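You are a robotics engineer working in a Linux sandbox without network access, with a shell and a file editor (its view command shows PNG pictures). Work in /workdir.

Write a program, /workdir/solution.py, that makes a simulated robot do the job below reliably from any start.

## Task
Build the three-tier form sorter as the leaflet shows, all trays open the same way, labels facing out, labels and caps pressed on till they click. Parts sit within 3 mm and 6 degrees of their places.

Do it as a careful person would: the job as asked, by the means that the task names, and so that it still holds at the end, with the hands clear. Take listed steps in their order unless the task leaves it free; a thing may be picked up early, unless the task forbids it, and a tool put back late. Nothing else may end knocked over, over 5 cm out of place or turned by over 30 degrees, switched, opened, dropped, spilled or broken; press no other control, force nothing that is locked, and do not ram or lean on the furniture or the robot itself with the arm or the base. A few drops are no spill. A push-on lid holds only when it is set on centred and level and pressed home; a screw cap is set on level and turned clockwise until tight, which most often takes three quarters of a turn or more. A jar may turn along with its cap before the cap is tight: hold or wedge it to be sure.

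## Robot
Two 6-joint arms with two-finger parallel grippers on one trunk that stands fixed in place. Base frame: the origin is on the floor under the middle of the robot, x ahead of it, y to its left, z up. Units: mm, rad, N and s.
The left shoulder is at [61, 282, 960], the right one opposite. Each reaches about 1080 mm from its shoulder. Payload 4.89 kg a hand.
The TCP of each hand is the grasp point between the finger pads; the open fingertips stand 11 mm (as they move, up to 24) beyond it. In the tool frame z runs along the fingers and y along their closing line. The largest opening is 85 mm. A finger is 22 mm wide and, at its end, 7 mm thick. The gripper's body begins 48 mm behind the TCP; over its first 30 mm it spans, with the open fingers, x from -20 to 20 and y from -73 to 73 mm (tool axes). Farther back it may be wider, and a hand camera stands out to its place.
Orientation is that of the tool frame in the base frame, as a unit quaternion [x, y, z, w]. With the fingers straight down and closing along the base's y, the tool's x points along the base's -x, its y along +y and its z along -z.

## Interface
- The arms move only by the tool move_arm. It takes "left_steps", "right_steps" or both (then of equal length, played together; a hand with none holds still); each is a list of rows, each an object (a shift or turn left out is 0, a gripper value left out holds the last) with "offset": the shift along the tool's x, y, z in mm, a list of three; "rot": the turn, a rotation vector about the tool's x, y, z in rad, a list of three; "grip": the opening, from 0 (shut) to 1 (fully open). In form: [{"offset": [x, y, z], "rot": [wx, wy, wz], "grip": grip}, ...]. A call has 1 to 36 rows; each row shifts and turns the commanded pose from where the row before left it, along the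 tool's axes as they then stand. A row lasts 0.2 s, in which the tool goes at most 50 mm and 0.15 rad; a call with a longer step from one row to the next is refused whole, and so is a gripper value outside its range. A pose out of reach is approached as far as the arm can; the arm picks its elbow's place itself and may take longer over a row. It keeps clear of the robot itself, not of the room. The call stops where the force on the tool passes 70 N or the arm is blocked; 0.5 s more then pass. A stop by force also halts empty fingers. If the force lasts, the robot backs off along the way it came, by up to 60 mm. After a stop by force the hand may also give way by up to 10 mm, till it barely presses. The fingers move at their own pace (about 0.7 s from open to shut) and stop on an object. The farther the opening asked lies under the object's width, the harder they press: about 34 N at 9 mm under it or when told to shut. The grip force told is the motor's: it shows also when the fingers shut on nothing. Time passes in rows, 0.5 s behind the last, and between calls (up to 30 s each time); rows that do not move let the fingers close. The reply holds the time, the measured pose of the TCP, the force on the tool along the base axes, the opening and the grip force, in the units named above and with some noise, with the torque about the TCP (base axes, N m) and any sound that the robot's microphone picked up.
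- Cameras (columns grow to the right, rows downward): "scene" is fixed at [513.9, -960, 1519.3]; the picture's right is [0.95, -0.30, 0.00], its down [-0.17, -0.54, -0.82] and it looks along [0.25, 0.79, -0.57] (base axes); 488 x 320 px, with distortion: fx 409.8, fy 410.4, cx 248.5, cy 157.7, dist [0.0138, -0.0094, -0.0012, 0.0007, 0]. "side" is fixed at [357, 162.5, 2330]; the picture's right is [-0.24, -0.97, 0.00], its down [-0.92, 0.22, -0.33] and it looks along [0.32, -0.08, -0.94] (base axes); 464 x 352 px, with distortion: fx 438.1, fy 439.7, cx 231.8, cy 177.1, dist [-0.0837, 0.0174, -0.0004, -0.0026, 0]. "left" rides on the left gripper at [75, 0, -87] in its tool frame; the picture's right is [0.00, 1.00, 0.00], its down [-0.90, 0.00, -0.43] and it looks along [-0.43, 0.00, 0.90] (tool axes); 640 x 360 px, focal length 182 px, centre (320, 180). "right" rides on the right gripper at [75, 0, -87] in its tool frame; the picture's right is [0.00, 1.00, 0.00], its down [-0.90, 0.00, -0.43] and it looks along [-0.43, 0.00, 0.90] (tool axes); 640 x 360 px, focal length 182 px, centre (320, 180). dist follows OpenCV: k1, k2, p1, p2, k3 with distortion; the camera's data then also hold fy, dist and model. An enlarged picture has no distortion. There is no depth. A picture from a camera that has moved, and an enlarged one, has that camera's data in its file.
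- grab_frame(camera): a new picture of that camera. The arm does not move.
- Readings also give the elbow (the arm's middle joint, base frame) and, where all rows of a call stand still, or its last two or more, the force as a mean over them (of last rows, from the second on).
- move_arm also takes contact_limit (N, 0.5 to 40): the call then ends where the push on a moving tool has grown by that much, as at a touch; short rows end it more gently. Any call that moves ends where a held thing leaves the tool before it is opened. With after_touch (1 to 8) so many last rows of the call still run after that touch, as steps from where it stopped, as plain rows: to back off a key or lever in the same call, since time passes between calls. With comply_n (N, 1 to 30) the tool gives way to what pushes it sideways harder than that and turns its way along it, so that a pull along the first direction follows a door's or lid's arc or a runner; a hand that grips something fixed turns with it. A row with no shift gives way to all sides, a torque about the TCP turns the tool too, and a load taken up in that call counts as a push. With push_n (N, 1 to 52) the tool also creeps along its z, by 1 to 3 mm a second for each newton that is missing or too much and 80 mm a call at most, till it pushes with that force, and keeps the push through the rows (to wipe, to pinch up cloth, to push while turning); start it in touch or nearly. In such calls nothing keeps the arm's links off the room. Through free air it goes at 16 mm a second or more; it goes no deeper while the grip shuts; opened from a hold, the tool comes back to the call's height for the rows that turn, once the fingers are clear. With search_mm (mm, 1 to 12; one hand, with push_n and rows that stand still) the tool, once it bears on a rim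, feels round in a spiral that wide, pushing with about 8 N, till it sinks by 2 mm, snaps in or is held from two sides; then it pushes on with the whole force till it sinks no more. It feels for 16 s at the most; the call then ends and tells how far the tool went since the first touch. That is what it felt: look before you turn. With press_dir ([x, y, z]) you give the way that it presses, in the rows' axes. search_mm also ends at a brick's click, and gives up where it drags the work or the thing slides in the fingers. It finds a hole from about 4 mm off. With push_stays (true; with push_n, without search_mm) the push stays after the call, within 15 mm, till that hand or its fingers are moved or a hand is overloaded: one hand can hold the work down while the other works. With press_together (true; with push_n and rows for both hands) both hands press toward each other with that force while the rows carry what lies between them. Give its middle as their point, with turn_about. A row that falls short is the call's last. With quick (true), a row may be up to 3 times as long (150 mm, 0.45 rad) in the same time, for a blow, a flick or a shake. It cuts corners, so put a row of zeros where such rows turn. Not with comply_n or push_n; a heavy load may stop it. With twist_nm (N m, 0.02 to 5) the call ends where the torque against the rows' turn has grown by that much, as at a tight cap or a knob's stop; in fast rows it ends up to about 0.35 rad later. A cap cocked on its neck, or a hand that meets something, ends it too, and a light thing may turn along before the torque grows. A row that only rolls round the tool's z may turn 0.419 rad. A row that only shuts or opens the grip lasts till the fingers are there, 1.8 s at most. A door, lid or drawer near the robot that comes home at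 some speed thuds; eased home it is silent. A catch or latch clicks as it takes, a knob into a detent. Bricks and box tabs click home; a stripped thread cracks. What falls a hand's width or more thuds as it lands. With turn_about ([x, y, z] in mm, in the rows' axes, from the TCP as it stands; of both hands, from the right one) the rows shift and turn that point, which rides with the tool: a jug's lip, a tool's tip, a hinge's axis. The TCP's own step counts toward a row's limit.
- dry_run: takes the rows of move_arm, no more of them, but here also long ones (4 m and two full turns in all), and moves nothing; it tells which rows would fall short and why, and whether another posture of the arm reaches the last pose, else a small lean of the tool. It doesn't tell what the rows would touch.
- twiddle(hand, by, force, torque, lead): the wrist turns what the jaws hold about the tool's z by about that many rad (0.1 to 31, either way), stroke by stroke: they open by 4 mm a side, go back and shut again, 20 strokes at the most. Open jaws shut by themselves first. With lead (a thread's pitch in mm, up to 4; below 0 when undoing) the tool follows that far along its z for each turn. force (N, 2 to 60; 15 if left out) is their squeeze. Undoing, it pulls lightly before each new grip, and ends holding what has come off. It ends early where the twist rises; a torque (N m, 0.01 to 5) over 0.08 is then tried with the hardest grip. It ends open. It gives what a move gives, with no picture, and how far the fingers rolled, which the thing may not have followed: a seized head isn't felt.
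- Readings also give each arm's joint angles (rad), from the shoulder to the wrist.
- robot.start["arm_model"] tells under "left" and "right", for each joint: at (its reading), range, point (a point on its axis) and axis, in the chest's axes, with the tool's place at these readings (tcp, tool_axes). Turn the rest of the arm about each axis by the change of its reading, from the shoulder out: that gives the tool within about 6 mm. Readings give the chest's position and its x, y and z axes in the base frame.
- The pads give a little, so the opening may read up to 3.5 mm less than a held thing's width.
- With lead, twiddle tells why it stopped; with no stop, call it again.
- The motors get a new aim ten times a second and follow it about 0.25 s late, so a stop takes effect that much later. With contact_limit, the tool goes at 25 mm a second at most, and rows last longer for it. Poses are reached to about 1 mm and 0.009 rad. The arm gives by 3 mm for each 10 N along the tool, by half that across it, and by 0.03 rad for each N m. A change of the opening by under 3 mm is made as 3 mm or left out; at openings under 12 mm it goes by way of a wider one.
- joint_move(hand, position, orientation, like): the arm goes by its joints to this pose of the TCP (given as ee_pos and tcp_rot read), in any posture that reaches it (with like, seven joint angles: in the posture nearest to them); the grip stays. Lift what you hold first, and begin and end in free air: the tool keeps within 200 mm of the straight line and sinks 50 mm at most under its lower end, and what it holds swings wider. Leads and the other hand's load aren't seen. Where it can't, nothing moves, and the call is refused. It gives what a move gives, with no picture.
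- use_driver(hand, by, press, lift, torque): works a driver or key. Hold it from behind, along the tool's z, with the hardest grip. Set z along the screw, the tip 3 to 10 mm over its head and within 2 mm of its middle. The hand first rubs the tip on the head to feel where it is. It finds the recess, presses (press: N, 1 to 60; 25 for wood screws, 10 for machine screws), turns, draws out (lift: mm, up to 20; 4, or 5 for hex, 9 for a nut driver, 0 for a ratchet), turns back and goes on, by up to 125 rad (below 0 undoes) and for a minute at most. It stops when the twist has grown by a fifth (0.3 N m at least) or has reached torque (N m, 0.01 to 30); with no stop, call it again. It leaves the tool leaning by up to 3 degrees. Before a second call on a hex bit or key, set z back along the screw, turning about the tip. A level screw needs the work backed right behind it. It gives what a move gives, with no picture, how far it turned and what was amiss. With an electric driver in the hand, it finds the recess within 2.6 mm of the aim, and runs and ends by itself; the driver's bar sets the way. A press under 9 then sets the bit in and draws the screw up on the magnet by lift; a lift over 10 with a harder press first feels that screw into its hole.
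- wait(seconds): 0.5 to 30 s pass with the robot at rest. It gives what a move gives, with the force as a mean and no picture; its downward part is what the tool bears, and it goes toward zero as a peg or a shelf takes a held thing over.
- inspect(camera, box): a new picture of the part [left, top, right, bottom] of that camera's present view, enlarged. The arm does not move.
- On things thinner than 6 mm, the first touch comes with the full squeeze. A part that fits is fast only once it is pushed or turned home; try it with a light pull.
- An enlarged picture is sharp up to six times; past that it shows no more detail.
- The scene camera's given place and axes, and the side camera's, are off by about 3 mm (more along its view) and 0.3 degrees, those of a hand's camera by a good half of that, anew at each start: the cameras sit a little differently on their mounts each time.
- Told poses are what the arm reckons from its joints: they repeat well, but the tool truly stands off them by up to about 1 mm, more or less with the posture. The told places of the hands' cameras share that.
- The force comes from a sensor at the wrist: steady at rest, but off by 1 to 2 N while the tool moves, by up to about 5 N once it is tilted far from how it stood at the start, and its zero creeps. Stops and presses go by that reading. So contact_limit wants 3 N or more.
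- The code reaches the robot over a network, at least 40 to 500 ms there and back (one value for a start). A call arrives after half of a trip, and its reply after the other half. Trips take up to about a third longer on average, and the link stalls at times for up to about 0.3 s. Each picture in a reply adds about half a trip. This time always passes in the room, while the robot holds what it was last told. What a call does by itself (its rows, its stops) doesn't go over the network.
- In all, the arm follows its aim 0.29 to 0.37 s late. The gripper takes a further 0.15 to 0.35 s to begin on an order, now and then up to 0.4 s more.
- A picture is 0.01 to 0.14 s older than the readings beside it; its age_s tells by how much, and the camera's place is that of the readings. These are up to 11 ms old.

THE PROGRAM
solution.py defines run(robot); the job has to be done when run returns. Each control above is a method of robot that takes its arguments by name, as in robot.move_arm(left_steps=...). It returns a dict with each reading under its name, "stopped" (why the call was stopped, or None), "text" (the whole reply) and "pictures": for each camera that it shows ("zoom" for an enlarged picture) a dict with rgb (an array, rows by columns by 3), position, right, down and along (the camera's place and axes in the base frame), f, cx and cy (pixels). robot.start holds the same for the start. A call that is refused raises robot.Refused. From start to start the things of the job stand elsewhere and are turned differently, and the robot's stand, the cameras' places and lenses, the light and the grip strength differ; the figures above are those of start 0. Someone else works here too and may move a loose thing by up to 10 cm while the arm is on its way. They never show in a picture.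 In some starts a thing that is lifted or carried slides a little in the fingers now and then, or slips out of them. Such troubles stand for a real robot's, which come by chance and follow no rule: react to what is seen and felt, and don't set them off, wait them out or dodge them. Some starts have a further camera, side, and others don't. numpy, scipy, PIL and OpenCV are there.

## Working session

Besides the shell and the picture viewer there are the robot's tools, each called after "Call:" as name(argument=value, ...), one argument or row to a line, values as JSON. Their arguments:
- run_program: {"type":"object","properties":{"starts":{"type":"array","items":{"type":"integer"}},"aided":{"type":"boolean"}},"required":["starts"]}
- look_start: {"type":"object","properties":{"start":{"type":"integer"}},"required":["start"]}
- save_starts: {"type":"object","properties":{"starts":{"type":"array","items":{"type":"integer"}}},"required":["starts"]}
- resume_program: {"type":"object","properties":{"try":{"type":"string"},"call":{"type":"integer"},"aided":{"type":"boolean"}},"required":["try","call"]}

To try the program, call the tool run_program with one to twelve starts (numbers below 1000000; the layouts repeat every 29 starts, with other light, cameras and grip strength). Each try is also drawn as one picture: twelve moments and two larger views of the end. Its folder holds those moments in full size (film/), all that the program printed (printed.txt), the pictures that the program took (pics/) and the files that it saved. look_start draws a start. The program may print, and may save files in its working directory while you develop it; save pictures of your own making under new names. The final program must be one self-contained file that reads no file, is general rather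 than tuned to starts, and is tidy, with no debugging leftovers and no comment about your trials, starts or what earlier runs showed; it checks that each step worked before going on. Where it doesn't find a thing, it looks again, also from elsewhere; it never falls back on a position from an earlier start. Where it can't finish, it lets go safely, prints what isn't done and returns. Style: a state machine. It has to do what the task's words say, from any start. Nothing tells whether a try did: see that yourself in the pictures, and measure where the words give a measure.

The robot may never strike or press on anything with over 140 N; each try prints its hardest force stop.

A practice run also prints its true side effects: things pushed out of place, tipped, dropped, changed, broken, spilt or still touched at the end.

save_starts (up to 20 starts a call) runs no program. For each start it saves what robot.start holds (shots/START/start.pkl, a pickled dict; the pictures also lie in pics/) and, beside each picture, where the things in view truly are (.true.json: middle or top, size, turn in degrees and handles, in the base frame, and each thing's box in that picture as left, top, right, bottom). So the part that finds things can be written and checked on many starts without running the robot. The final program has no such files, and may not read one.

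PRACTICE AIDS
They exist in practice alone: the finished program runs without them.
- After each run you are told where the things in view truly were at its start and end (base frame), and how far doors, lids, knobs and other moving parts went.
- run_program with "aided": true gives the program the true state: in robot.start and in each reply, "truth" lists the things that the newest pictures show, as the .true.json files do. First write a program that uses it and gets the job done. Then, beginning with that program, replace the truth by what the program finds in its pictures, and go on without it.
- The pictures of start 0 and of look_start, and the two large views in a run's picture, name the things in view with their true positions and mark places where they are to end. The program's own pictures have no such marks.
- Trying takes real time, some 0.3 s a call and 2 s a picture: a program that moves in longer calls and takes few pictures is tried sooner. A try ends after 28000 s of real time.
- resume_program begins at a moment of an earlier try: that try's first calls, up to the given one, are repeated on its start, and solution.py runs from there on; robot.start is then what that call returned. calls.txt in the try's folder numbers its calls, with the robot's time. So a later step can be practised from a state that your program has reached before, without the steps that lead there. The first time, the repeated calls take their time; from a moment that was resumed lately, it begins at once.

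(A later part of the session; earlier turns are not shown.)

```bash
cd /workdir && cat dev/i_plan.py
```

```text
# ---------------------------------------------------------------- planning

Move = collections.namedtuple("Move", "arm pick hold width spare risk place final")
SPARE = 7
HOVER = 45.0
HEADROOM = 58.0
SLIDE = 18.0
SHOVE_GAP = 16.0
REGRIP = 3.0
STAGES = [(740, 300), (740, -280), (620, 300), (620, 60), (620, -250), (820, -100)]
TOOL_AXES = np.array([turn(turn(Z * heading)[:, 0] * tilt) @ turn(Z * roll) @ DOWN
                      for tilt, count in ((0, 1), (0.3, 6), (0.6, 10), (0.9, 12))
                      for heading in np.arange(count) * 2 * np.pi / count
                      for roll in np.arange(12) * np.pi / 6])


def raised(poses, by):
    """Tool poses drawn back upward within the plane of their finger pads."""
    closing = poses[..., :3, 1]
    poses = poses.copy()
    poses[..., :3, 3] += by * unit(Z - closing * closing[..., 2:])
    return poses


class Planner:
    """Chooses holds, routes and places to look from."""

    def __init__(self, bench, arms):
        self.bench, self.arms = bench, arms
        self.misses = []

    def other(self, arm):
        return self.arms[1 - self.arms.index(arm)]

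    def link_gaps(self, arm, q, bodies):
        """The least gap of the arm's links to the bodies, with more leeway for all but the backdrop."""
        links, radii = arm.link_balls(q)
        work = [body for body in bodies if all(body is not each for each in self.bench.backdrop)]
        return np.minimum(clearance(links, radii + 7, work, 30.0), clearance(links, radii, self.bench.backdrop, 30.0))

    def reach_costs(self, arm, tools, bodies):
        """How awkward each tool pose is for the arm; infinite where it can't stand or rise."""
        q, room = arm.posture(tools)
        room = np.minimum(room, arm.posture(frame(Z * HEADROOM) @ tools)[1])
        costs = np.where(room > 0.04, 2 * np.exp(-np.maximum(room, 0) / 0.12), np.inf)
        able = np.isfinite(costs)
        if able.any():
            body = hand_balls(30)[hand_balls(30)[:, 3] > 14]
            above = np.hstack([placed(tools[able], body[:, :3]) + share * HEADROOM * Z for share in (0.5, 1)])
            gap = np.minimum(self.link_gaps(arm, q[able], bodies),
                             3 * clearance(above, np.tile(body[:, 3], 2) + 2, bodies, 10.0))
            across = np.maximum(-arm.kinematics.side * tools[able, 1, 3], 0) / 250
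            costs[able] += np.where(gap > 0, 0.5 - gap / 60 + 1.5 * np.exp(-np.abs(gap) / 3) + across, np.inf)
        return costs

    def hand_costs(self, tools, widths, bodies, spare, margin):
        """How cramped, steep and hard to watch each hold is, whichever arm takes it."""
        gaps = np.full(len(tools), -9.0)
        for width in np.unique(widths):
            balls = grip_balls(int(width), spare)
            near = np.flatnonzero((widths == width) & (tools[:, 2, 2] < -0.2))
            lowest = (tools[near, 2, :3] @ balls[:, :3].T - balls[:, 3]).min(1) + tools[near, 2, 3]
            near = near[lowest > TABLE_HEIGHT + margin]
            if len(near):
                gaps[near] = clearance(placed(tools[near], balls[:, :3]), balls[:, 3], bodies, 10.0)
        tilt = np.arccos(np.clip(-tools[:, 2, 2], -1, 1))
        sight = np.arccos(np.clip(-tools[:, 2, :3] @ unit((-75, 0, 100)), -1, 1))
        costs = 2.5 * np.exp(-np.maximum(gaps, 0) / 2.5) + 0.8 * tilt ** 2 + (sight - 0.55) ** 2
        return np.where(gaps > margin, costs, np.inf)

    def hold_costs(self, kind, pose, holds, widths, bodies, spare=SPARE, margin=1.2):
        """The cost (arm, hold) of holding a part that lies so, and the tool's pose for each."""
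        tools = ((pose @ kind.turns)[:, None] @ holds).reshape(-1, 4, 4)
        hand = self.hand_costs(tools, np.tile(np.rint(widths), len(kind.turns)), bodies, spare, margin)
        costs, able = np.full((len(self.arms), len(tools)), np.inf), np.isfinite(hand)
        if able.any():
            for row, arm in zip(costs, self.arms):
                row[able] = hand[able] + self.reach_costs(arm, tools[able], bodies)
        costs = costs.reshape(len(self.arms), len(kind.turns), len(holds))
        return costs.min(1), pose @ kind.turns[costs.argmin(1)] @ holds

    def first_costs(self, part, pose, spare):
        """The cost (arm, hold) of each way to pick a part up, and the tool's pose for each."""
        kind = part.kind
        costs, picks = self.hold_costs(kind, pose, kind.holds, kind.widths, self.bench.obstacles(part), spare)
        for miss in self.misses:
            costs += 3 * (np.abs(picks - miss) < frame((6, 6, 6), 0.15) + 0.01).all((2, 3))
        return costs + kind.costs, picks

    def stages(self, part, rests):
        """Poses in which the part may be laid down to be taken anew, clear of all steps.

        One that may roll or topple is kept well off the table's edge.
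        """
        spots, bodies, found = self.bench.clearings(part), self.bench.solids(part), []
        if part not in self.bench.labels and self.bench.inland(spots).any():
            spots = spots[self.bench.inland(spots)]
        nearest = {np.hypot(spots[:, 0] - x, 0.5 * (spots[:, 1] - y)).argmin() for x, y in STAGES if len(spots)}
        for spot in spots[sorted(nearest)]:
            found += [flat_frame(*spot, yaw) @ rest for rest in rests
                      for yaw in yaw_of(self.bench.table) + np.arange(12) * np.pi / 6]
        return [pose for pose in found if clearance(apply(pose, part.shape.points)[None] + 10 * Z, 0.0, bodies)[0] > 8]

    def onward(self, part, goal, first, fall=0.0):
        """The places where a part may be put next, its goal first, and the cost (place, arm, hold) to the end.

        Where the direct way is poor, given the first costs (arm, hold), the part may be laid down and
        taken anew, several times over. It may then be let go so far above the surface as the fall says.
        """
        kind, bodies = part.kind, self.bench.obstacles(part)
        last = to_go = self.hold_costs(kind, goal, kind.holds, kind.widths, bodies)[0][None]
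        rests = [shifted(rest, fall * Z) for rest in kind.rests]
        stages = self.stages(part, rests) if (first + last).min() > 7 and part.shape.size < 100 else []
        if stages:
            costs = np.array([self.hold_costs(kind, stage, kind.holds, kind.widths, bodies)[0]
                              + 0.5 * ~self.bench.inland(stage[:3, 3]) for stage in stages])
            for _ in range(3):
                beyond = (costs + kind.costs + to_go.min(0)).min((1, 2)) + REGRIP
                to_go = np.concatenate([last, costs + beyond[:, None, None]])
        return [goal, *stages], to_go

    def plan(self, part, goal, fall=0.0):
        """The first move of the cheapest way to bring a part to its goal, or None."""
        first, picks = self.first_costs(part, part.pose, SPARE)
        places, to_go = self.onward(part, goal, first, fall)
        p, a, h = np.unravel_index((first + to_go).argmin(), to_go.shape)
        note("plan", part.name, first[a, h], to_go[p, a, h], (first + to_go[0]).min(), part.kind.costs[h])
        if not np.isfinite(first[a, h] + to_go[p, a, h]):
            return None
        return Move(self.arms[a], picks[a, h], inverse(part.pose) @ picks[a, h], part.kind.widths[h], SPARE,
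                    first[a, h], places[p], p == 0)

    def fishing(self, part):
        """A rough move that only takes a part out into the open, or None.

        The fingers shut on it as it lies, so it may turn between them, unless a slot holds it.
        """
        kind, middle, moves = part.kind, part.pose[:3, 3], []
        if part in self.bench.caps:
            options = [(frame(middle + Z), 17, 0.0)]
        elif any(gap_between(home, part.pose)[0] < 0.6 * kind.entry for home in part.homes.values()):
            options = [(part.pose, SPARE, 0.0)]
        else:
            options = [(frame(middle, turn(Z * skew) @ part.pose[:3, :3]), SPARE + round(35 * abs(skew)),
                        6 * abs(skew)) for skew in (0, -0.25, 0.25, -0.5, 0.5)]
        for pose, spare, penalty in options:
            costs, picks = self.first_costs(part, pose, spare)
            a, h = np.unravel_index((costs + kind.costs).argmin(), costs.shape)
            if np.isfinite(costs[a, h]):
                moves.append(Move(self.arms[a], picks[a, h], inverse(pose) @ picks[a, h], kind.widths[h],
                                  spare, costs[a, h] + penalty, None, False))
        note("fishing", part.name, *[move.risk for move in moves])
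        return min(moves, key=lambda move: move.risk, default=None)

    def meeting(self, giver, goal):
        """How the other hand may take the giver's load over in the air: the giver's pose and a Move."""
        part, taker = giver.load, self.other(giver)
        kind, bodies = part.kind, self.bench.obstacles(part)
        places, to_go = self.onward(part, goal, np.array([[0 if arm is taker else np.inf] for arm in self.arms]))
        to_go = to_go[:, self.arms.index(taker)]
        theirs, mine = hand_balls(round(giver.opening) + 10), hand_balls(30)
        best = (np.inf,)
        for h, flip in itertools.product(np.flatnonzero(np.isfinite(to_go).any(0)), kind.turns):
            hold, p = flip @ kind.holds[h], to_go[:, h].argmin()
            apart = np.linalg.norm(apply(hold, mine[:, :3])[:, None] - apply(giver.hold, theirs[:, :3]), axis=2)
            spread = angle_between(hold[:3, 2], giver.hold[:3, 2])
            if (apart - mine[:, 3:] - theirs[:, 3]).min() < 10 or spread < 1.1:
                continue
            R = axes_from(-Z, giver.kinematics.side * Y) @ axes_from(
                hold[:3, 2] + giver.hold[:3, 2], hold[:3, 2] - giver.hold[:3, 2]).T
            for back in (60, 140):
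                pose = frame(self.bench.trays[0].pose[:3, 3] + (-back, 0, 270), R)
                cost = to_go[p, h] + kind.costs[h] + sum(self.reach_costs(arm, (pose @ grasp)[None], bodies)[0]
                                                         for arm, grasp in ((giver, giver.hold), (taker, hold)))
                if cost < best[0]:
                    move = Move(taker, pose @ hold, hold, kind.widths[h], 26, cost, places[p], p == 0)
                    best = cost, pose @ giver.hold, move
        if not np.isfinite(best[0]):
            raise Setback(f"no way is found to hand the {part.name} over")
        return best[1:]

    def dragging(self, part):
        """How shut fingertips may bear on a cornered part and draw it out: arm, pose and way; or None."""
        bodies, middle = self.bench.obstacles(part), apply(part.pose, part.shape.middle)
        way = self.freest(part, [turn(Z * angle)[:, 0] for angle in np.arange(16) * np.pi / 8], (8, 16, 30))[0]
        for lead in (0, 4, 8):
            column = middle + np.arange(40, -1, -0.5)[:, None] * Z
            top = column[np.argmax(part.shape.distance(apply(inverse(part.pose), column)) < 0)]
            found = self.pressing(top + lead * way, bodies)
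            if found is not None:
                return (*found, way)
        return None

    def shoving(self, part):
        """How shut fingertips may stand behind a part's end to push it along: arm, pose and way; or None."""
        axis = Z if part.shape.round else Y
        if abs(part.pose[2, :3] @ axis) > 0.5:
            return None
        along = unit(part.pose[:3, :3] @ axis * (1, 1, 0))
        for way in self.freest(part, [along, -along], range(20, 161, 20)):
            behind = apply(part.pose, -np.sign(way @ along) * part.shape.most * axis) - SHOVE_GAP * way
            behind[2] = max(behind[2] - 4, self.bench.levels(behind[None], part)[0] + 2.5)
            found = self.pressing(behind, self.bench.obstacles())
            if found is not None and apply(inverse(self.bench.table), part.pose[:3, 3] + 64 * way)[0] > 40:
                return (*found, way)
        return None

    def freest(self, part, ways, steps):
        """These level ways out from a part, the one with the most room at these distances first."""
        ways, middle = np.array(ways), apply(part.pose, part.shape.middle)
        walls = [body for body in self.bench.obstacles(part) if body[1] is not self.bench.table]
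        room = sum(clearance((middle + step * ways + height * Z)[:, None], 0.0, walls, 12 + height)
                   for step in steps for height in (0, 20, 100))
        return ways[np.argsort(-room)]

    def placing(self, arm, places):
        """The best of these places for the arm's load, turned as suits the hold; or None."""
        part, k = arm.load, self.arms.index(arm)
        bodies, best = self.bench.obstacles(part), (np.inf, None)
        for place in places:
            costs, tools = self.hold_costs(part.kind, place, arm.hold[None], [arm.opening], bodies, margin=-0.5)
            if costs[k, 0] < best[0]:
                best = costs[k, 0], tools[k, 0] @ inverse(arm.hold)
        return best[1]

    def laying(self, arm, like):
        """A pose in the open for the arm's load, leaning as in the pose given; or None."""
        balls = arm.hand_balls()
        lowest = (apply(like @ arm.hold, balls[:, :3])[:, 2] - balls[:, 3]).min()
        return self.placing(arm, self.stages(arm.load, [frame(Z * (like[2, 3] - lowest + 1), like[:3, :3])]))

    def spare(self, tool, width, bodies, most):
        """How much wider than a part the fingers can stand at this pose and on the way up from it."""
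        spares = [spare for spare in (36, 24, 16, 11, SPARE) if spare <= most]
        tools = np.array([raised(tool, by) for by in np.linspace(0, HOVER, 4)])
        gaps = [clearance(placed(tools, balls[:, :3]), balls[:, 3], bodies, 3.0)
                for balls in (grip_balls(round(width), spare) for spare in spares)]
        return next(spare for spare, gap in zip(spares, gaps) if (gap >= gaps[-1] - 0.1).all())

    def gaps(self, arm, tools, balls):
        """The least gap of the arm, its hand and its load to all else, for each tool pose.

        A load wants more room below it, since it may slide down in the fingers.
        """
        q, room = arm.posture(tools)
        bodies, other = self.bench.obstacles(arm.load), self.other(arm)
        hand = placed(tools, balls[:, :3])
        links, radii = arm.link_balls(q)
        gaps = np.minimum(clearance(hand, balls[:, 3], bodies, 30.0), self.link_gaps(arm, q, bodies) + 10)
        load = hand[:, balls[:, 3] == 0]
        if load.size:
            gaps = np.minimum(gaps, np.maximum(clearance(load - SLIDE * Z, 0.0, bodies, 30.0), 0) + 5)
        theirs, their_radii = other.link_balls(other.kinematics.solve(other.pose)[0])
        coarse = hand_balls(round(other.opening))[::4]
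        theirs = np.vstack([theirs[0], apply(other.pose, coarse[:, :3])])
        their_radii = np.append(their_radii, coarse[:, 3] + 15)
        mine, radii = np.hstack([links, hand[:, ::3]]), np.append(radii, balls[::3, 3] + 10)
        apart = np.linalg.norm(mine[:, :, None] - theirs, axis=3) - radii[:, None] - their_radii
        least = min(arm.posture(arm.pose[None])[1][0] - 0.02, 0.0)
        return np.where(room > least, np.minimum(gaps, apart.min((1, 2))), -100.0)

    def legs(self, arm, A, B):
        """The straight way from one pose to another, if the arm can follow it, else the joints' way."""
        distance, angle = gap_between(A, B)
        shares = np.linspace(0, 1, 2 + int(max(distance / 15, angle / 0.06)))
        straight = np.array([blend(A, B, share) for share in shares])
        q, room = arm.kinematics.solve(straight)
        if room.min() >= min(room[0], room[-1], 0.1) - 0.02 and np.abs(np.diff(q, axis=0)).max() < 0.2:
            return straight
        shares = np.linspace(0, 1, 2 + int(np.abs(q[-1] - q[0]).sum() / 0.05))
        curved = arm.kinematics.links(q[0] + shares[:, None] * (q[-1] - q[0]))[0]
        curved[0], curved[-1] = A, B
        return curved

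    def route(self, arm, goal, opening=None):
        """Legs from where the arm stands to the goal that keep clear of all that is known."""
        start, balls = arm.pose, arm.hand_balls()
        if opening is not None:
            balls = np.vstack([balls, hand_balls(round(opening))])
        ends = np.maximum(self.gaps(arm, np.array([start, goal]), balls), (-25, 0))
        best, margin = None, -3.0
        for ways in self.ways(arm, start, goal) if arm.load is None else self.laden_ways(arm, start, goal):
            if len(ways) > 2 and arm.kinematics.solve(ways[1:-1])[1].min() < 0.02:
                continue
            legs = [self.legs(arm, a, b) for a, b in zip(ways, ways[1:])]
            tools = np.concatenate(legs)
            away = [np.linalg.norm(tools[:, :3, 3] - end[:3, 3], axis=1) for end in (start, goal)]
            needed = np.minimum(18, np.minimum(ends[0] + 0.15 * away[0], ends[1] + 0.15 * away[1]) - 1)
            gaps = self.gaps(arm, tools[1:], balls)
            worst = (np.where(gaps > 10, np.maximum(gaps - needed[1:], -2), gaps - needed[1:])).min()
            if worst >= 0:
                return legs
            if worst > margin:
                best, margin = legs, worst
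        if best is None:
            raise Setback(f"the {arm.hand} arm finds no free way")
        return best

    def laden_ways(self, arm, start, goal):
        """Corners for routes with a load: those first on which it stays low and well over the table."""
        def hazard(a, b):
            distance, angle = gap_between(a, b)
            inland, _, height = apply(inverse(self.bench.table), np.linspace(a[:3, 3], b[:3, 3], 5)).T
            return (3 + max(distance / ROW_SHIFT, angle / ROW_TURN)) * np.exp(-2.5 * inland / height).mean()

        found = list(self.ways(arm, start, goal))
        for share, lift in itertools.product((0.3, 0.55), (15, 65, 140)):
            up = shifted(start, lift * Z)
            turned = frame(up[:3, 3] + share * (goal - start)[:3, 3] * (1, 1, 0), goal[:3, :3])
            if self.gaps(arm, self.legs(arm, up, turned), arm.hand_balls()).min() > 18:
                found += [[start, up, *rest] for rest in itertools.islice(self.ways(arm, turned, goal), 7)]
        return sorted(found, key=lambda corners: sum(map(hazard, corners, corners[1:])))

    def ways(self, arm, start, goal):
        """Corners for routes, the likeliest first."""
        def over(pose, level, back):
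            inward = unit((arm.kinematics.base - pose[:3, 3]) * (1, 1, 0))
            return shifted(pose, max(level - pose[2, 3], 0) * Z + back * inward)

        yield [start, goal]
        low = min(start[2, 3], goal[2, 3])
        for back in (0, 45, 110):
            for level in low + np.array([45, 90, 140, 200, 260, 330]):
                lifted = [over(pose, level, back * (level > pose[2, 3])) for pose in (start, goal)]
                yield [start] + [up for up, end in zip(lifted, (start, goal)) if up[2, 3] > end[2, 3]] + [goal]
        for level in (0, 80, 160):
            for (x, z), y in itertools.product(((520, 330), (690, 220)), (200, 330, 60)):
                middle = frame((x, arm.kinematics.side * y, TABLE_HEIGHT + z), blend(start, goal, 0.5)[:3, :3])
                yield [start, over(start, start[2, 3] + level + 1, 0.3 * level), middle,
                       over(goal, goal[2, 3] + level + 1, 0.3 * level), goal]

    def vantage(self, arm, point, distance, merit, bodies):
        """A tool pose whose camera shows the point, from a direction that has merit; or None."""
        ways = np.array([turn(Z * heading) @ (math.sin(slant), 0, math.cos(slant))
                         for slant, count in ((0, 1), (0.3, 8), (0.6, 16), (0.85, 16))
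                         for heading in np.arange(count) * 2 * np.pi / count])
        worth = np.array([merit(way) if in_sight(point[None], point + 400 * way, bodies)[0] else -np.inf
                          for way in ways])
        camera = arm.camera(np.eye(4))
        sight = -(ways @ TOOL_AXES) @ camera[:3, :3]
        across, down = (sight[..., k] / np.maximum(sight[..., 2], 1e-3) for k in (0, 1))
        axes, way = np.nonzero((np.abs(across) < 0.8) & (down > -0.65) & (down < -0.08) & np.isfinite(worth))
        tools = np.tile(np.eye(4), (len(way), 1, 1))
        tools[:, :3, :3] = TOOL_AXES[axes]
        tools[:, :3, 3] = point + distance * ways[way] - TOOL_AXES[axes] @ camera[:3, 3]
        q, room = arm.kinematics.solve(tools)
        effort = np.abs(q - arm.kinematics.solve(arm.pose)[0]).max(1, initial=0)
        order = np.argsort(0.25 * effort + 0.15 * np.abs(across[axes, way]) - worth[way])
        order = order[room[order] > 0.1]
        for first in range(0, min(len(order), 600), 60):
            batch = tools[order[first:first + 60]]
            free = self.gaps(arm, batch, arm.hand_balls()) > 20
            if free.any():
                return batch[free.argmax()]
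        return None

    def pressing(self, point, bodies):
        """The arm and the pose with which shut fingertips best bear on a point from above, or None."""
        R = np.array([turn(Z * heading) @ turn(X * tilt) @ DOWN for heading in np.arange(24) * np.pi / 12
                      for tilt in (0, -0.2, 0.2, -0.35, 0.35, -0.5, 0.5, -0.65, 0.65, -0.8, 0.8)])
        tips = np.column_stack([np.zeros(len(R)), -6 * np.sign(R[:, 2, 1].round(3)), np.full(len(R), finger_tip(0))])
        tools, balls = np.tile(np.eye(4), (len(R), 1, 1)), hand_balls(0)
        tools[:, :3, :3], tools[:, :3, 3] = R, point - np.einsum("nij,nj->ni", R, tips)
        gaps = clearance(placed(tools, balls[:, :3]), balls[:, 3], bodies, 12.0)
        cramp = np.where(gaps > 1.5, 2 - gaps / 6, np.inf) + 3 * (1 - R[:, 2, 2] ** 2)
        costs = np.array([cramp + self.reach_costs(arm, tools, bodies) + np.linalg.norm(arm.pose[:3, 3] - point) / 800
                          + 0.1 * np.abs(arm.kinematics.solve(tools)[0] - arm.kinematics.solve(arm.pose)[0]).max(1)
                          for arm in self.arms])
        a, k = np.unravel_index(costs.argmin(), costs.shape)
        return (self.arms[a], tools[k]) if np.isfinite(costs[a, k]) else None
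```

```bash
cd /workdir && cat dev/k_work.py
```

```text
# ------------------------------------------------------- the state machine

MOST_SETBACKS, MOST_MOVES, MOST_LOOKS, MOST_SEARCHES, MOST_DRAGS, MOST_UNDONE = 12, 14, 30, 3, 6, 8
NUDGES = [(0, 0, 0), (0, 0, 0), (1.3, 0, 0), (-1.3, 0, 0), (0, 1.5, 0), (0, -1.5, 0)]
CLICK_FORCES, SEATING_FORCES = (18, 30, 42, 52, 52), (15,)


class Builder:
    """Works through the leaflet. Each state is a method that returns the next state."""

    def __init__(self, robot):
        self.setbacks = Setback, robot.Refused, ValueError, cv2.error
        self.bench = Bench()
        self.arms = [Arm(robot, hand) for hand in HANDS]
        self.planner = Planner(self.bench, self.arms)
        self.eyes = Eyes(self.bench, self.arms, self.planner)
        self.todo, self.done, self.undone = list(self.bench.steps), [], 0
        self.count = collections.Counter()
        self.part = self.move = self.origin = self.place = None
        self.felt_home = False

    def run(self, state):
        while state is not None:
            checkpoint(self, state)
            try:
                state = state()
            except self.setbacks as setback:
                print(f"Setback: {setback}")
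                note("SETBACK", setback, "" if isinstance(setback, Setback) else __import__("traceback").format_exc())
                self.count["setbacks"] += 1
                state = self.recover if self.count["setbacks"] <= MOST_SETBACKS else self.give_up

    def survey(self):
        self.eyes.survey(self.count["setbacks"])
        self.bench.trays[0].seat = np.eye(4)
        self.count.clear()
        return self.choose

    def choose(self):
        """Picks the part for the next step, a stray one first, and what is to be done with it."""
        if not self.count["audits"] and (not self.todo or self.todo[0].choices[0] in self.bench.trays):
            return self.audit
        if not self.todo:
            return self.finish
        if self.count["moves"] > MOST_MOVES or self.count["looks"] > MOST_LOOKS:
            return self.give_up
        bench, step = self.bench, self.todo[0]
        goal = bench.goal(step)
        loose = sorted((part for part in step.choices if part.seat is None), key=lambda part: not part.stray)
        known = [part for part in loose if part.pose is not None]
        for part in loose:
            part.homes["seat"] = goal
            if part.pose is None and (not known or (part.stray and not self.count["searches"])):
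                self.part = part
                return self.search if self.count["searches"] < MOST_SEARCHES else self.give_up
        aside = goal[:3, 3] + 4 * (goal[1, 3] - bench.trays[0].pose[1, 3]) * Y
        for self.part in sorted(known, key=lambda part: (not part.stray, np.linalg.norm(part.pose[:3, 3] - aside))):
            state = self.next_for(self.part, goal)
            if state is not None:
                return state
        for part in known:
            part.sure = False
        raise Setback(f"no way is found to take the {step.name}")

    def audit(self):
        """Before a tier is covered or the job ends: takes up again each step whose part has left its seat."""
        bench = self.bench
        self.eyes.review(0)
        for step, part in self.done[::-1]:
            if step.support is bench.top_tray() and not (part.clicked or part.missed or self.eyes.still_seated(part)):
                print(f"Undone: {step.name}")
                self.done = [each for each in self.done if each[1] is not part]
                self.todo.insert(0, step)
                self.undone += 1
                part.seat, part.last_seen, part.missed = None, part.pose[:3, 3], True
                part.lose()
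        self.count["audits"] += 1
        return self.choose if self.undone <= MOST_UNDONE else self.give_up

    def next_for(self, part, goal):
        """The state that brings this part nearer to its goal, or None."""
        planner = self.planner
        if not part.sure:
            return self.examine
        if not part.doubtful and self.in_seat(part, goal):
            self.felt_home = False
            return self.press
        move = None if part.doubtful else planner.plan(part, goal) or planner.plan(part, goal, 4.0)
        if move is None or move.risk > 4:
            for other in self.bench.things():
                if not other.sure and gap_between(other.pose, part.pose)[0] < 50 + other.shape.size:
                    self.part = other
                    return self.examine
            if move is None or not part.laid_out:
                rough = planner.fishing(part)
                if move is None or (rough is not None and rough.risk < move.risk - 2.5):
                    move = rough
        cornered = move is None or (move.risk > 7.5 and self.count["moves"] > 2)
        if cornered and self.count["drags"] < MOST_DRAGS:
            plate = part is self.bench.divider
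            if (plate or (part in self.bench.risers and self.count["drags"] % 2)) and planner.shoving(part):
                return self.shove
            if not plate and planner.dragging(part):
                return self.drag
        if move is None:
            return None
        note("move", self.todo[0].name, move.arm.hand, move.risk, move.width, move.final, move.pick, move.place)
        self.move, self.count["tries"] = move, 0
        self.count["moves"] += 1
        return self.fetch

    def in_seat(self, part, goal):
        """Whether the part is in its seat, or on its way down into it."""
        offsets = part.offsets(goal)
        return (np.abs(offsets[:, :2]).max() < 4.5
                and -4.5 < offsets[:, 2].min() and offsets[:, 2].max() < max(part.kind.entry - 2, 7))

    def search(self):
        self.eyes.search(self.part, self.count["searches"])
        if not self.part.sure:
            self.part.stray = self.part in self.bench.trays
            self.count["searches"] += 1
        return self.choose

    def examine(self):
        self.count["looks"] += 1
        self.eyes.examine(self.part)
        return self.choose

    def drag(self):
        """Bears on a part that no hold can reach, and draws it a little way out of its corner."""
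        arm, tool, way = self.planner.dragging(self.part)
        self.count["drags"] += 1
        note("drag", arm.hand, tool, way)
        if self.touch(arm, tool, 7):
            arm.push(5, 10, 24 * way)
        self.part.sure = False
        arm.rise(HOVER)
        return self.choose

    def shove(self):
        """Pushes a long part that no hold can reach out of its gap by its end."""
        arm, tool, way = self.planner.shoving(self.part)
        self.count["drags"] += 1
        note("shove", arm.hand, tool, way)
        self.touch(arm, tool, 0)
        arm.feel(shifted(arm.pose, 80 * way), 7)
        pushed = max((arm.pose - tool)[:3, 3] @ way - SHOVE_GAP, 0)
        self.part.pose, self.part.sure = shifted(self.part.pose, pushed * way), False
        arm.rise(HOVER)
        return self.choose

    def fetch(self):
        """Looks at the part once more from right over it, grips it and lifts it."""
        part, move, arm = self.part, self.move, self.move.arm
        rough = move.place is None
        spare = self.planner.spare(move.pick, move.width, self.bench.obstacles(part), 24)
        opening = min(move.width + max(spare, move.spare), 85)
        part.last_seen = part.pose[:3, 3]
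        self.planner.misses.append(move.pick)
        self.eyes.park(self.planner.other(arm))
        self.eyes.bring(arm, raised(move.pick, HOVER), opening)
        views = [self.eyes.close_view(arm, part)]
        spin = 0.0 if part.shape.round and abs(part.pose[2, 2]) > 0.99 else min(3 / part.shape.size, 0.1)
        found = self.eyes.refit(part, views, (3, 3, 0.4, 0.005, 0.005, spin), 0.45)
        if found is None and not (part.doubtful and self.eyes.painted(part, part.pose, views) > 0.7):
            part.sure = False
            raise Setback(f"the {part.name} is not where it was")
        found = part.pose if found is None else found
        pick, part.pose = found @ inverse(part.pose) @ move.pick, found
        self.origin = pick @ inverse(move.hold)
        arm.go(raised(pick, 22))
        met = arm.feel(pick, 8) and gap_between(arm.pose, pick)[0] > 1.5
        miss = inverse(pick) @ arm.pose
        if not met:
            arm.grip(0)
        note("gripped", met, miss[:3, 3], rotvec(miss[:3, :3]), arm.opening, arm.force)
        if met or arm.opening < 1.5 or abs(arm.opening + 0.5 - move.width) > (7 if rough else 2.4):
            part.sure = False
            arm.grip(opening)
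            arm.go(raised(pick, HOVER))
            raise Setback(f"the {part.name} was not gripped as meant")
        arm.take(part, move.hold @ frame(miss[:3, 3] * (1, 0, 1), turn(Y * rotvec(miss[:3, :3]))))
        self.planner.misses.pop()
        part.stray, part.clicked, part.missed = True, False, False
        arm.rise(HOVER)
        if rough:
            return self.hand_over if part is self.bench.divider else self.lay_out
        return self.carry

    def hand_over(self):
        """Passes the part to the other hand, which takes it as its seat or its next place needs."""
        part, giver = self.part, self.move.arm
        pose, move = self.planner.meeting(giver, self.bench.goal(self.todo[0]))
        taker = move.arm
        self.eyes.bring(giver, pose)
        self.eyes.bring(taker, move.pick @ frame(-90 * Z), move.width + move.spare)
        self.eyes.in_hand(giver, [self.eyes.close_view(giver, part)])
        pick = part.pose @ move.hold
        taker.go(pick @ frame(-30 * Z))
        met = taker.feel(pick, 6)
        if not met:
            taker.grip(0)
        note("taken", met, taker.opening, taker.force, giver.force)
        if met or abs(taker.opening - move.width) > 2:
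            taker.grip(move.width + move.spare)
            taker.go(pick @ frame(-90 * Z))
            raise Setback(f"the {part.name} was not taken over")
        taker.take(part, move.hold)
        giver.load, self.move = None, move
        giver.grip(giver.opening + 12)
        giver.go(giver.pose @ frame(-90 * Z))
        return self.carry

    def carry(self):
        """Brings the part high over its place and looks how it sits in the fingers."""
        part, move, arm = self.part, self.move, self.move.arm
        self.eyes.park(self.planner.other(arm))
        self.place = self.planner.placing(arm, [self.bench.goal(self.todo[0]) if move.final else move.place])
        if self.place is None:
            return self.lay_out
        self.eyes.bring(arm, shifted(self.place, Z * min(part.kind.entry + 40, HEADROOM)) @ arm.hold)
        self.eyes.in_hand(arm, [self.eyes.close_view(arm, part, 22)])
        if self.planner.gaps(arm, (self.place @ arm.hold)[None], hand_balls(round(arm.opening)))[0] < -2.5:
            return self.lay_out
        return self.line_up if move.final else self.set_down

    def line_up(self):
        """Finds the seat with the camera that sees the part. A tray hides it, so it is held aside."""
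        part, arm, support = self.part, self.move.arm, self.todo[0].support
        tray = part in self.bench.trays
        aside = unit((part.pose - arm.pose)[:3, 3] @ part.pose[:3, 1] * part.pose[:3, 1]) * 70 + 24 * Z
        over = shifted(self.place, Z * (part.kind.entry + 12)) @ arm.hold
        arm.go(arm.reachable([shifted(over, aside - back * X) for back in range(0, 61, 10)]) if tray else over)
        found = self.eyes.line_up(arm, support, self.count["tries"] > 0)
        self.place = found @ inverse(support.pose) @ self.place
        self.bench.move_tower(found)
        for height in (36, 14) if tray else ():
            arm.go(shifted(self.place, Z * (part.kind.entry + height)) @ arm.hold)
        return self.insert

    def insert(self):
        """Lowers the part into its seat and lets go. Where it bears on the rim, it is lifted again."""
        part, arm, entry = self.part, self.move.arm, self.part.kind.entry
        nudge = self.place[:3, :3] @ NUDGES[self.count["tries"] % len(NUDGES)]
        tool, may_pivot = shifted(self.place, nudge) @ arm.hold, part is self.bench.divider

        def height():
            return arm.pose[2, 3] - tool[2, 3]

        arm.clicked = False
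        touched = arm.feel(shifted(tool, Z * (entry + 3)), 6)
        note("over", arm.pose[:3, 3] - tool[:3, 3], rotvec(arm.pose[:3, :3] @ tool[:3, :3].T), arm.force)
        touched = touched or arm.feel(shifted(tool, -8 * Z), 5)
        note("down", touched, arm.pose[:3, 3] - tool[:3, 3], rotvec(arm.pose[:3, :3] @ tool[:3, :3].T), arm.force)
        if touched and part.shape.round and entry - 4.5 < height() < entry + 2:
            arm.push(10, 3, search_mm=3)
            note("searched", arm.pose[:3, 3] - tool[:3, 3], arm.force)
        if not arm.clicked and not (touched and height() < (entry / 3 if may_pivot else entry - 2.5)):
            arm.rise(entry + 25 - height())
            raise Setback(f"the {part.name} does not go in")
        part.clicked, self.felt_home = arm.clicked, abs(height()) < 2.5 and not may_pivot
        self.let_go(arm)
        part.pose = self.place
        return self.check

    def lay_out(self):
        """Takes the load to where it can be let go: into the open, or a large or tall part back to its rack."""
        part, arm = self.part, self.move.arm
        self.place = None
        if part.shape.size > 50:
            self.place = self.planner.placing(arm, [part.homes.get("rack", self.origin)])
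        elif part in self.bench.risers and abs(self.origin[2, 2]) > 0.95:
            self.place = self.planner.placing(arm, [self.origin])
        for like in (self.origin, part.pose):
            if self.place is None:
                self.place = self.planner.laying(arm, like)
        if self.place is None:
            raise Setback(f"no room is found for the {part.name}")
        self.planner.misses.append(self.move.pick)
        self.move = self.move._replace(place=None, final=False)
        self.eyes.bring(arm, shifted(self.place, Z * HOVER) @ arm.hold)
        return self.set_down

    def set_down(self):
        """Lowers the part till it bears, and lets go."""
        part, arm = self.part, self.move.arm
        tool, rough = self.place @ arm.hold, self.move.place is None
        touched = not rough and arm.feel(shifted(tool, 4 * Z), 6)
        touched = touched or arm.feel(shifted(tool, -12 * Z), 4)
        note("laid", touched, arm.pose[:3, 3] - tool[:3, 3], rotvec(arm.pose[:3, :3] @ tool[:3, :3].T), arm.force)
        exact = not rough and gap_between(arm.pose, tool)[0] < 3
        self.let_go(arm)
        part.laid_out, part.last_seen = True, part.pose[:3, 3]
        if exact:
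            part.pose = self.place
        part.sure = exact and not part.shape.round
        return self.choose

    def let_go(self, arm):
        part, arm.load = arm.load, None
        arm.grip(arm.opening + self.planner.spare(arm.pose, arm.opening, self.bench.obstacles(part), 16))
        arm.go(raised(arm.pose, HOVER))

    def check(self):
        """Looks whether the part sits in its seat."""
        part, goal = self.part, self.bench.goal(self.todo[0])
        arm = min(self.arms, key=lambda each: gap_between(each.pose, goal)[0])
        found = self.eyes.refit(part, [self.eyes.close_view(arm, part)], (1.5, 1.5, 2.5, 0.03, 0.03, 0.02))
        part.pose = part.pose if found is None else found
        if not part.clicked and (found is None or not self.in_seat(part, goal)):
            part.sure = False
            raise Setback(f"the {part.name} is not seen in its seat")
        if part in self.bench.labels + self.bench.caps:
            return self.tick if part.clicked else self.press
        return self.tick if self.felt_home and part.offsets(goal)[:, 2].max() < 4.5 else self.press

    def touch(self, arm, tool, deeper):
        """Lowers the shut fingertips to a pose and a little deeper; tells whether they met something."""
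        self.eyes.park(self.planner.other(arm))
        self.eyes.bring(arm, shifted(tool, 30 * Z), 0)
        arm.grip(0)
        arm.clicked = False
        return arm.feel(shifted(tool, -deeper * Z), 4)

    def press(self):
        """Presses the part home with the shut fingertips: a label or a cap ever harder, till it clicks."""
        part, goal = self.part, self.bench.goal(self.todo[0])
        clicks = part in self.bench.labels + self.bench.caps
        self.count["moves"] += 1
        if self.count["moves"] > MOST_MOVES + 3:
            return self.give_up
        corners = [(x, y, 0) for x, y in HOLES] if part in self.bench.trays else [(0, 0, 0)]
        corner = max(corners, key=lambda each: apply(part.pose, each)[2])
        top = apply(goal, corner) + Z * part.shape.most[2]
        found = self.planner.pressing(top, self.bench.obstacles(part))
        if found is None:
            raise Setback(f"no way is found to press the {part.name}")
        arm, tool = found
        touched = self.touch(arm, tool, 8)
        note("touch", arm.hand, touched, arm.pose[:3, 3] - tool[:3, 3], arm.force)
        for force in CLICK_FORCES if clicks else SEATING_FORCES:
            if touched and not arm.clicked and not part.clicked:
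                stopped = arm.push(force, 5)
                note("pushed", force, arm.pose[:3, 3] - tool[:3, 3], arm.force, arm.clicked, stopped)
        self.felt_home = touched and arm.pose[2, 3] - tool[2, 3] < 2.5
        arm.go(shifted(tool, HOVER * Z))
        part.clicked |= arm.clicked
        if not (part.clicked if clicks else self.felt_home):
            part.sure = False
            raise Setback(f"the {part.name} does not {'click' if clicks else 'go home'}")
        part.pose = goal
        return self.tick if clicks else self.check

    def tick(self):
        step = self.todo.pop(0)
        self.part.pose, self.part.seat = self.bench.goal(step), step.seat
        self.done.append((step, self.part))
        self.count.clear()
        self.eyes.duds = []
        print(f"Done: {step.name}")
        return self.choose

    def recover(self):
        """Takes stock after a setback and goes on from how things stand."""
        if self.bench.trays[0].seat is None:
            return self.survey
        for arm in self.arms:
            if arm.load is not None:
                arm.grip(0)
                if arm.opening < 1.5:
                    part, arm.load = arm.load, None
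                    print(f"The {part.name} has slipped out of the {arm.hand} hand")
                    part.last_seen, part.laid_out, self.count["searches"] = part.pose[:3, 3], False, 0
                    part.lose()
                    arm.rise(80)
            if np.linalg.norm(arm.force) > 12:
                arm.rise(30)
        self.count["tries"] += 1
        self.count["audits"] = 0
        if self.move is None or self.move.arm.load is None:
            part = self.part
            small = part is not None and part.pose is not None and part.seat is None and part.shape.size < 50
            if small and self.count["setbacks"] == MOST_SETBACKS // 2:
                self.eyes.doubt(part)
            self.eyes.review(self.count["setbacks"] - 1)
            return self.choose
        if self.count["tries"] == 2:
            self.eyes.review(self.count["setbacks"] - 1)
        if self.move.place is None:
            return self.hand_over if self.part is self.bench.divider and self.count["tries"] < 3 else self.lay_out
        return self.carry if self.count["tries"] < len(NUDGES) else self.lay_out

    def finish(self):
        for arm in self.arms:
            self.eyes.park(arm)
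        print("The sorter is built.")

    def give_up(self):
        """Puts down what is held, takes the hands away and tells what is left to do."""
        regardless = contextlib.suppress(*self.setbacks)
        for arm in self.arms:
            with regardless:
                if arm.load is not None:
                    self.lay_out()
                    self.set_down()
            with regardless:
                if arm.load is not None:
                    arm.feel(shifted(arm.pose, (TABLE_HEIGHT - arm.pose[2, 3]) * Z), 4)
                    self.let_go(arm)
        for arm in self.arms:
            with regardless:
                self.eyes.park(arm)
        print("Not done:", ", ".join(step.name for step in self.todo) or "the hands are not clear")
```

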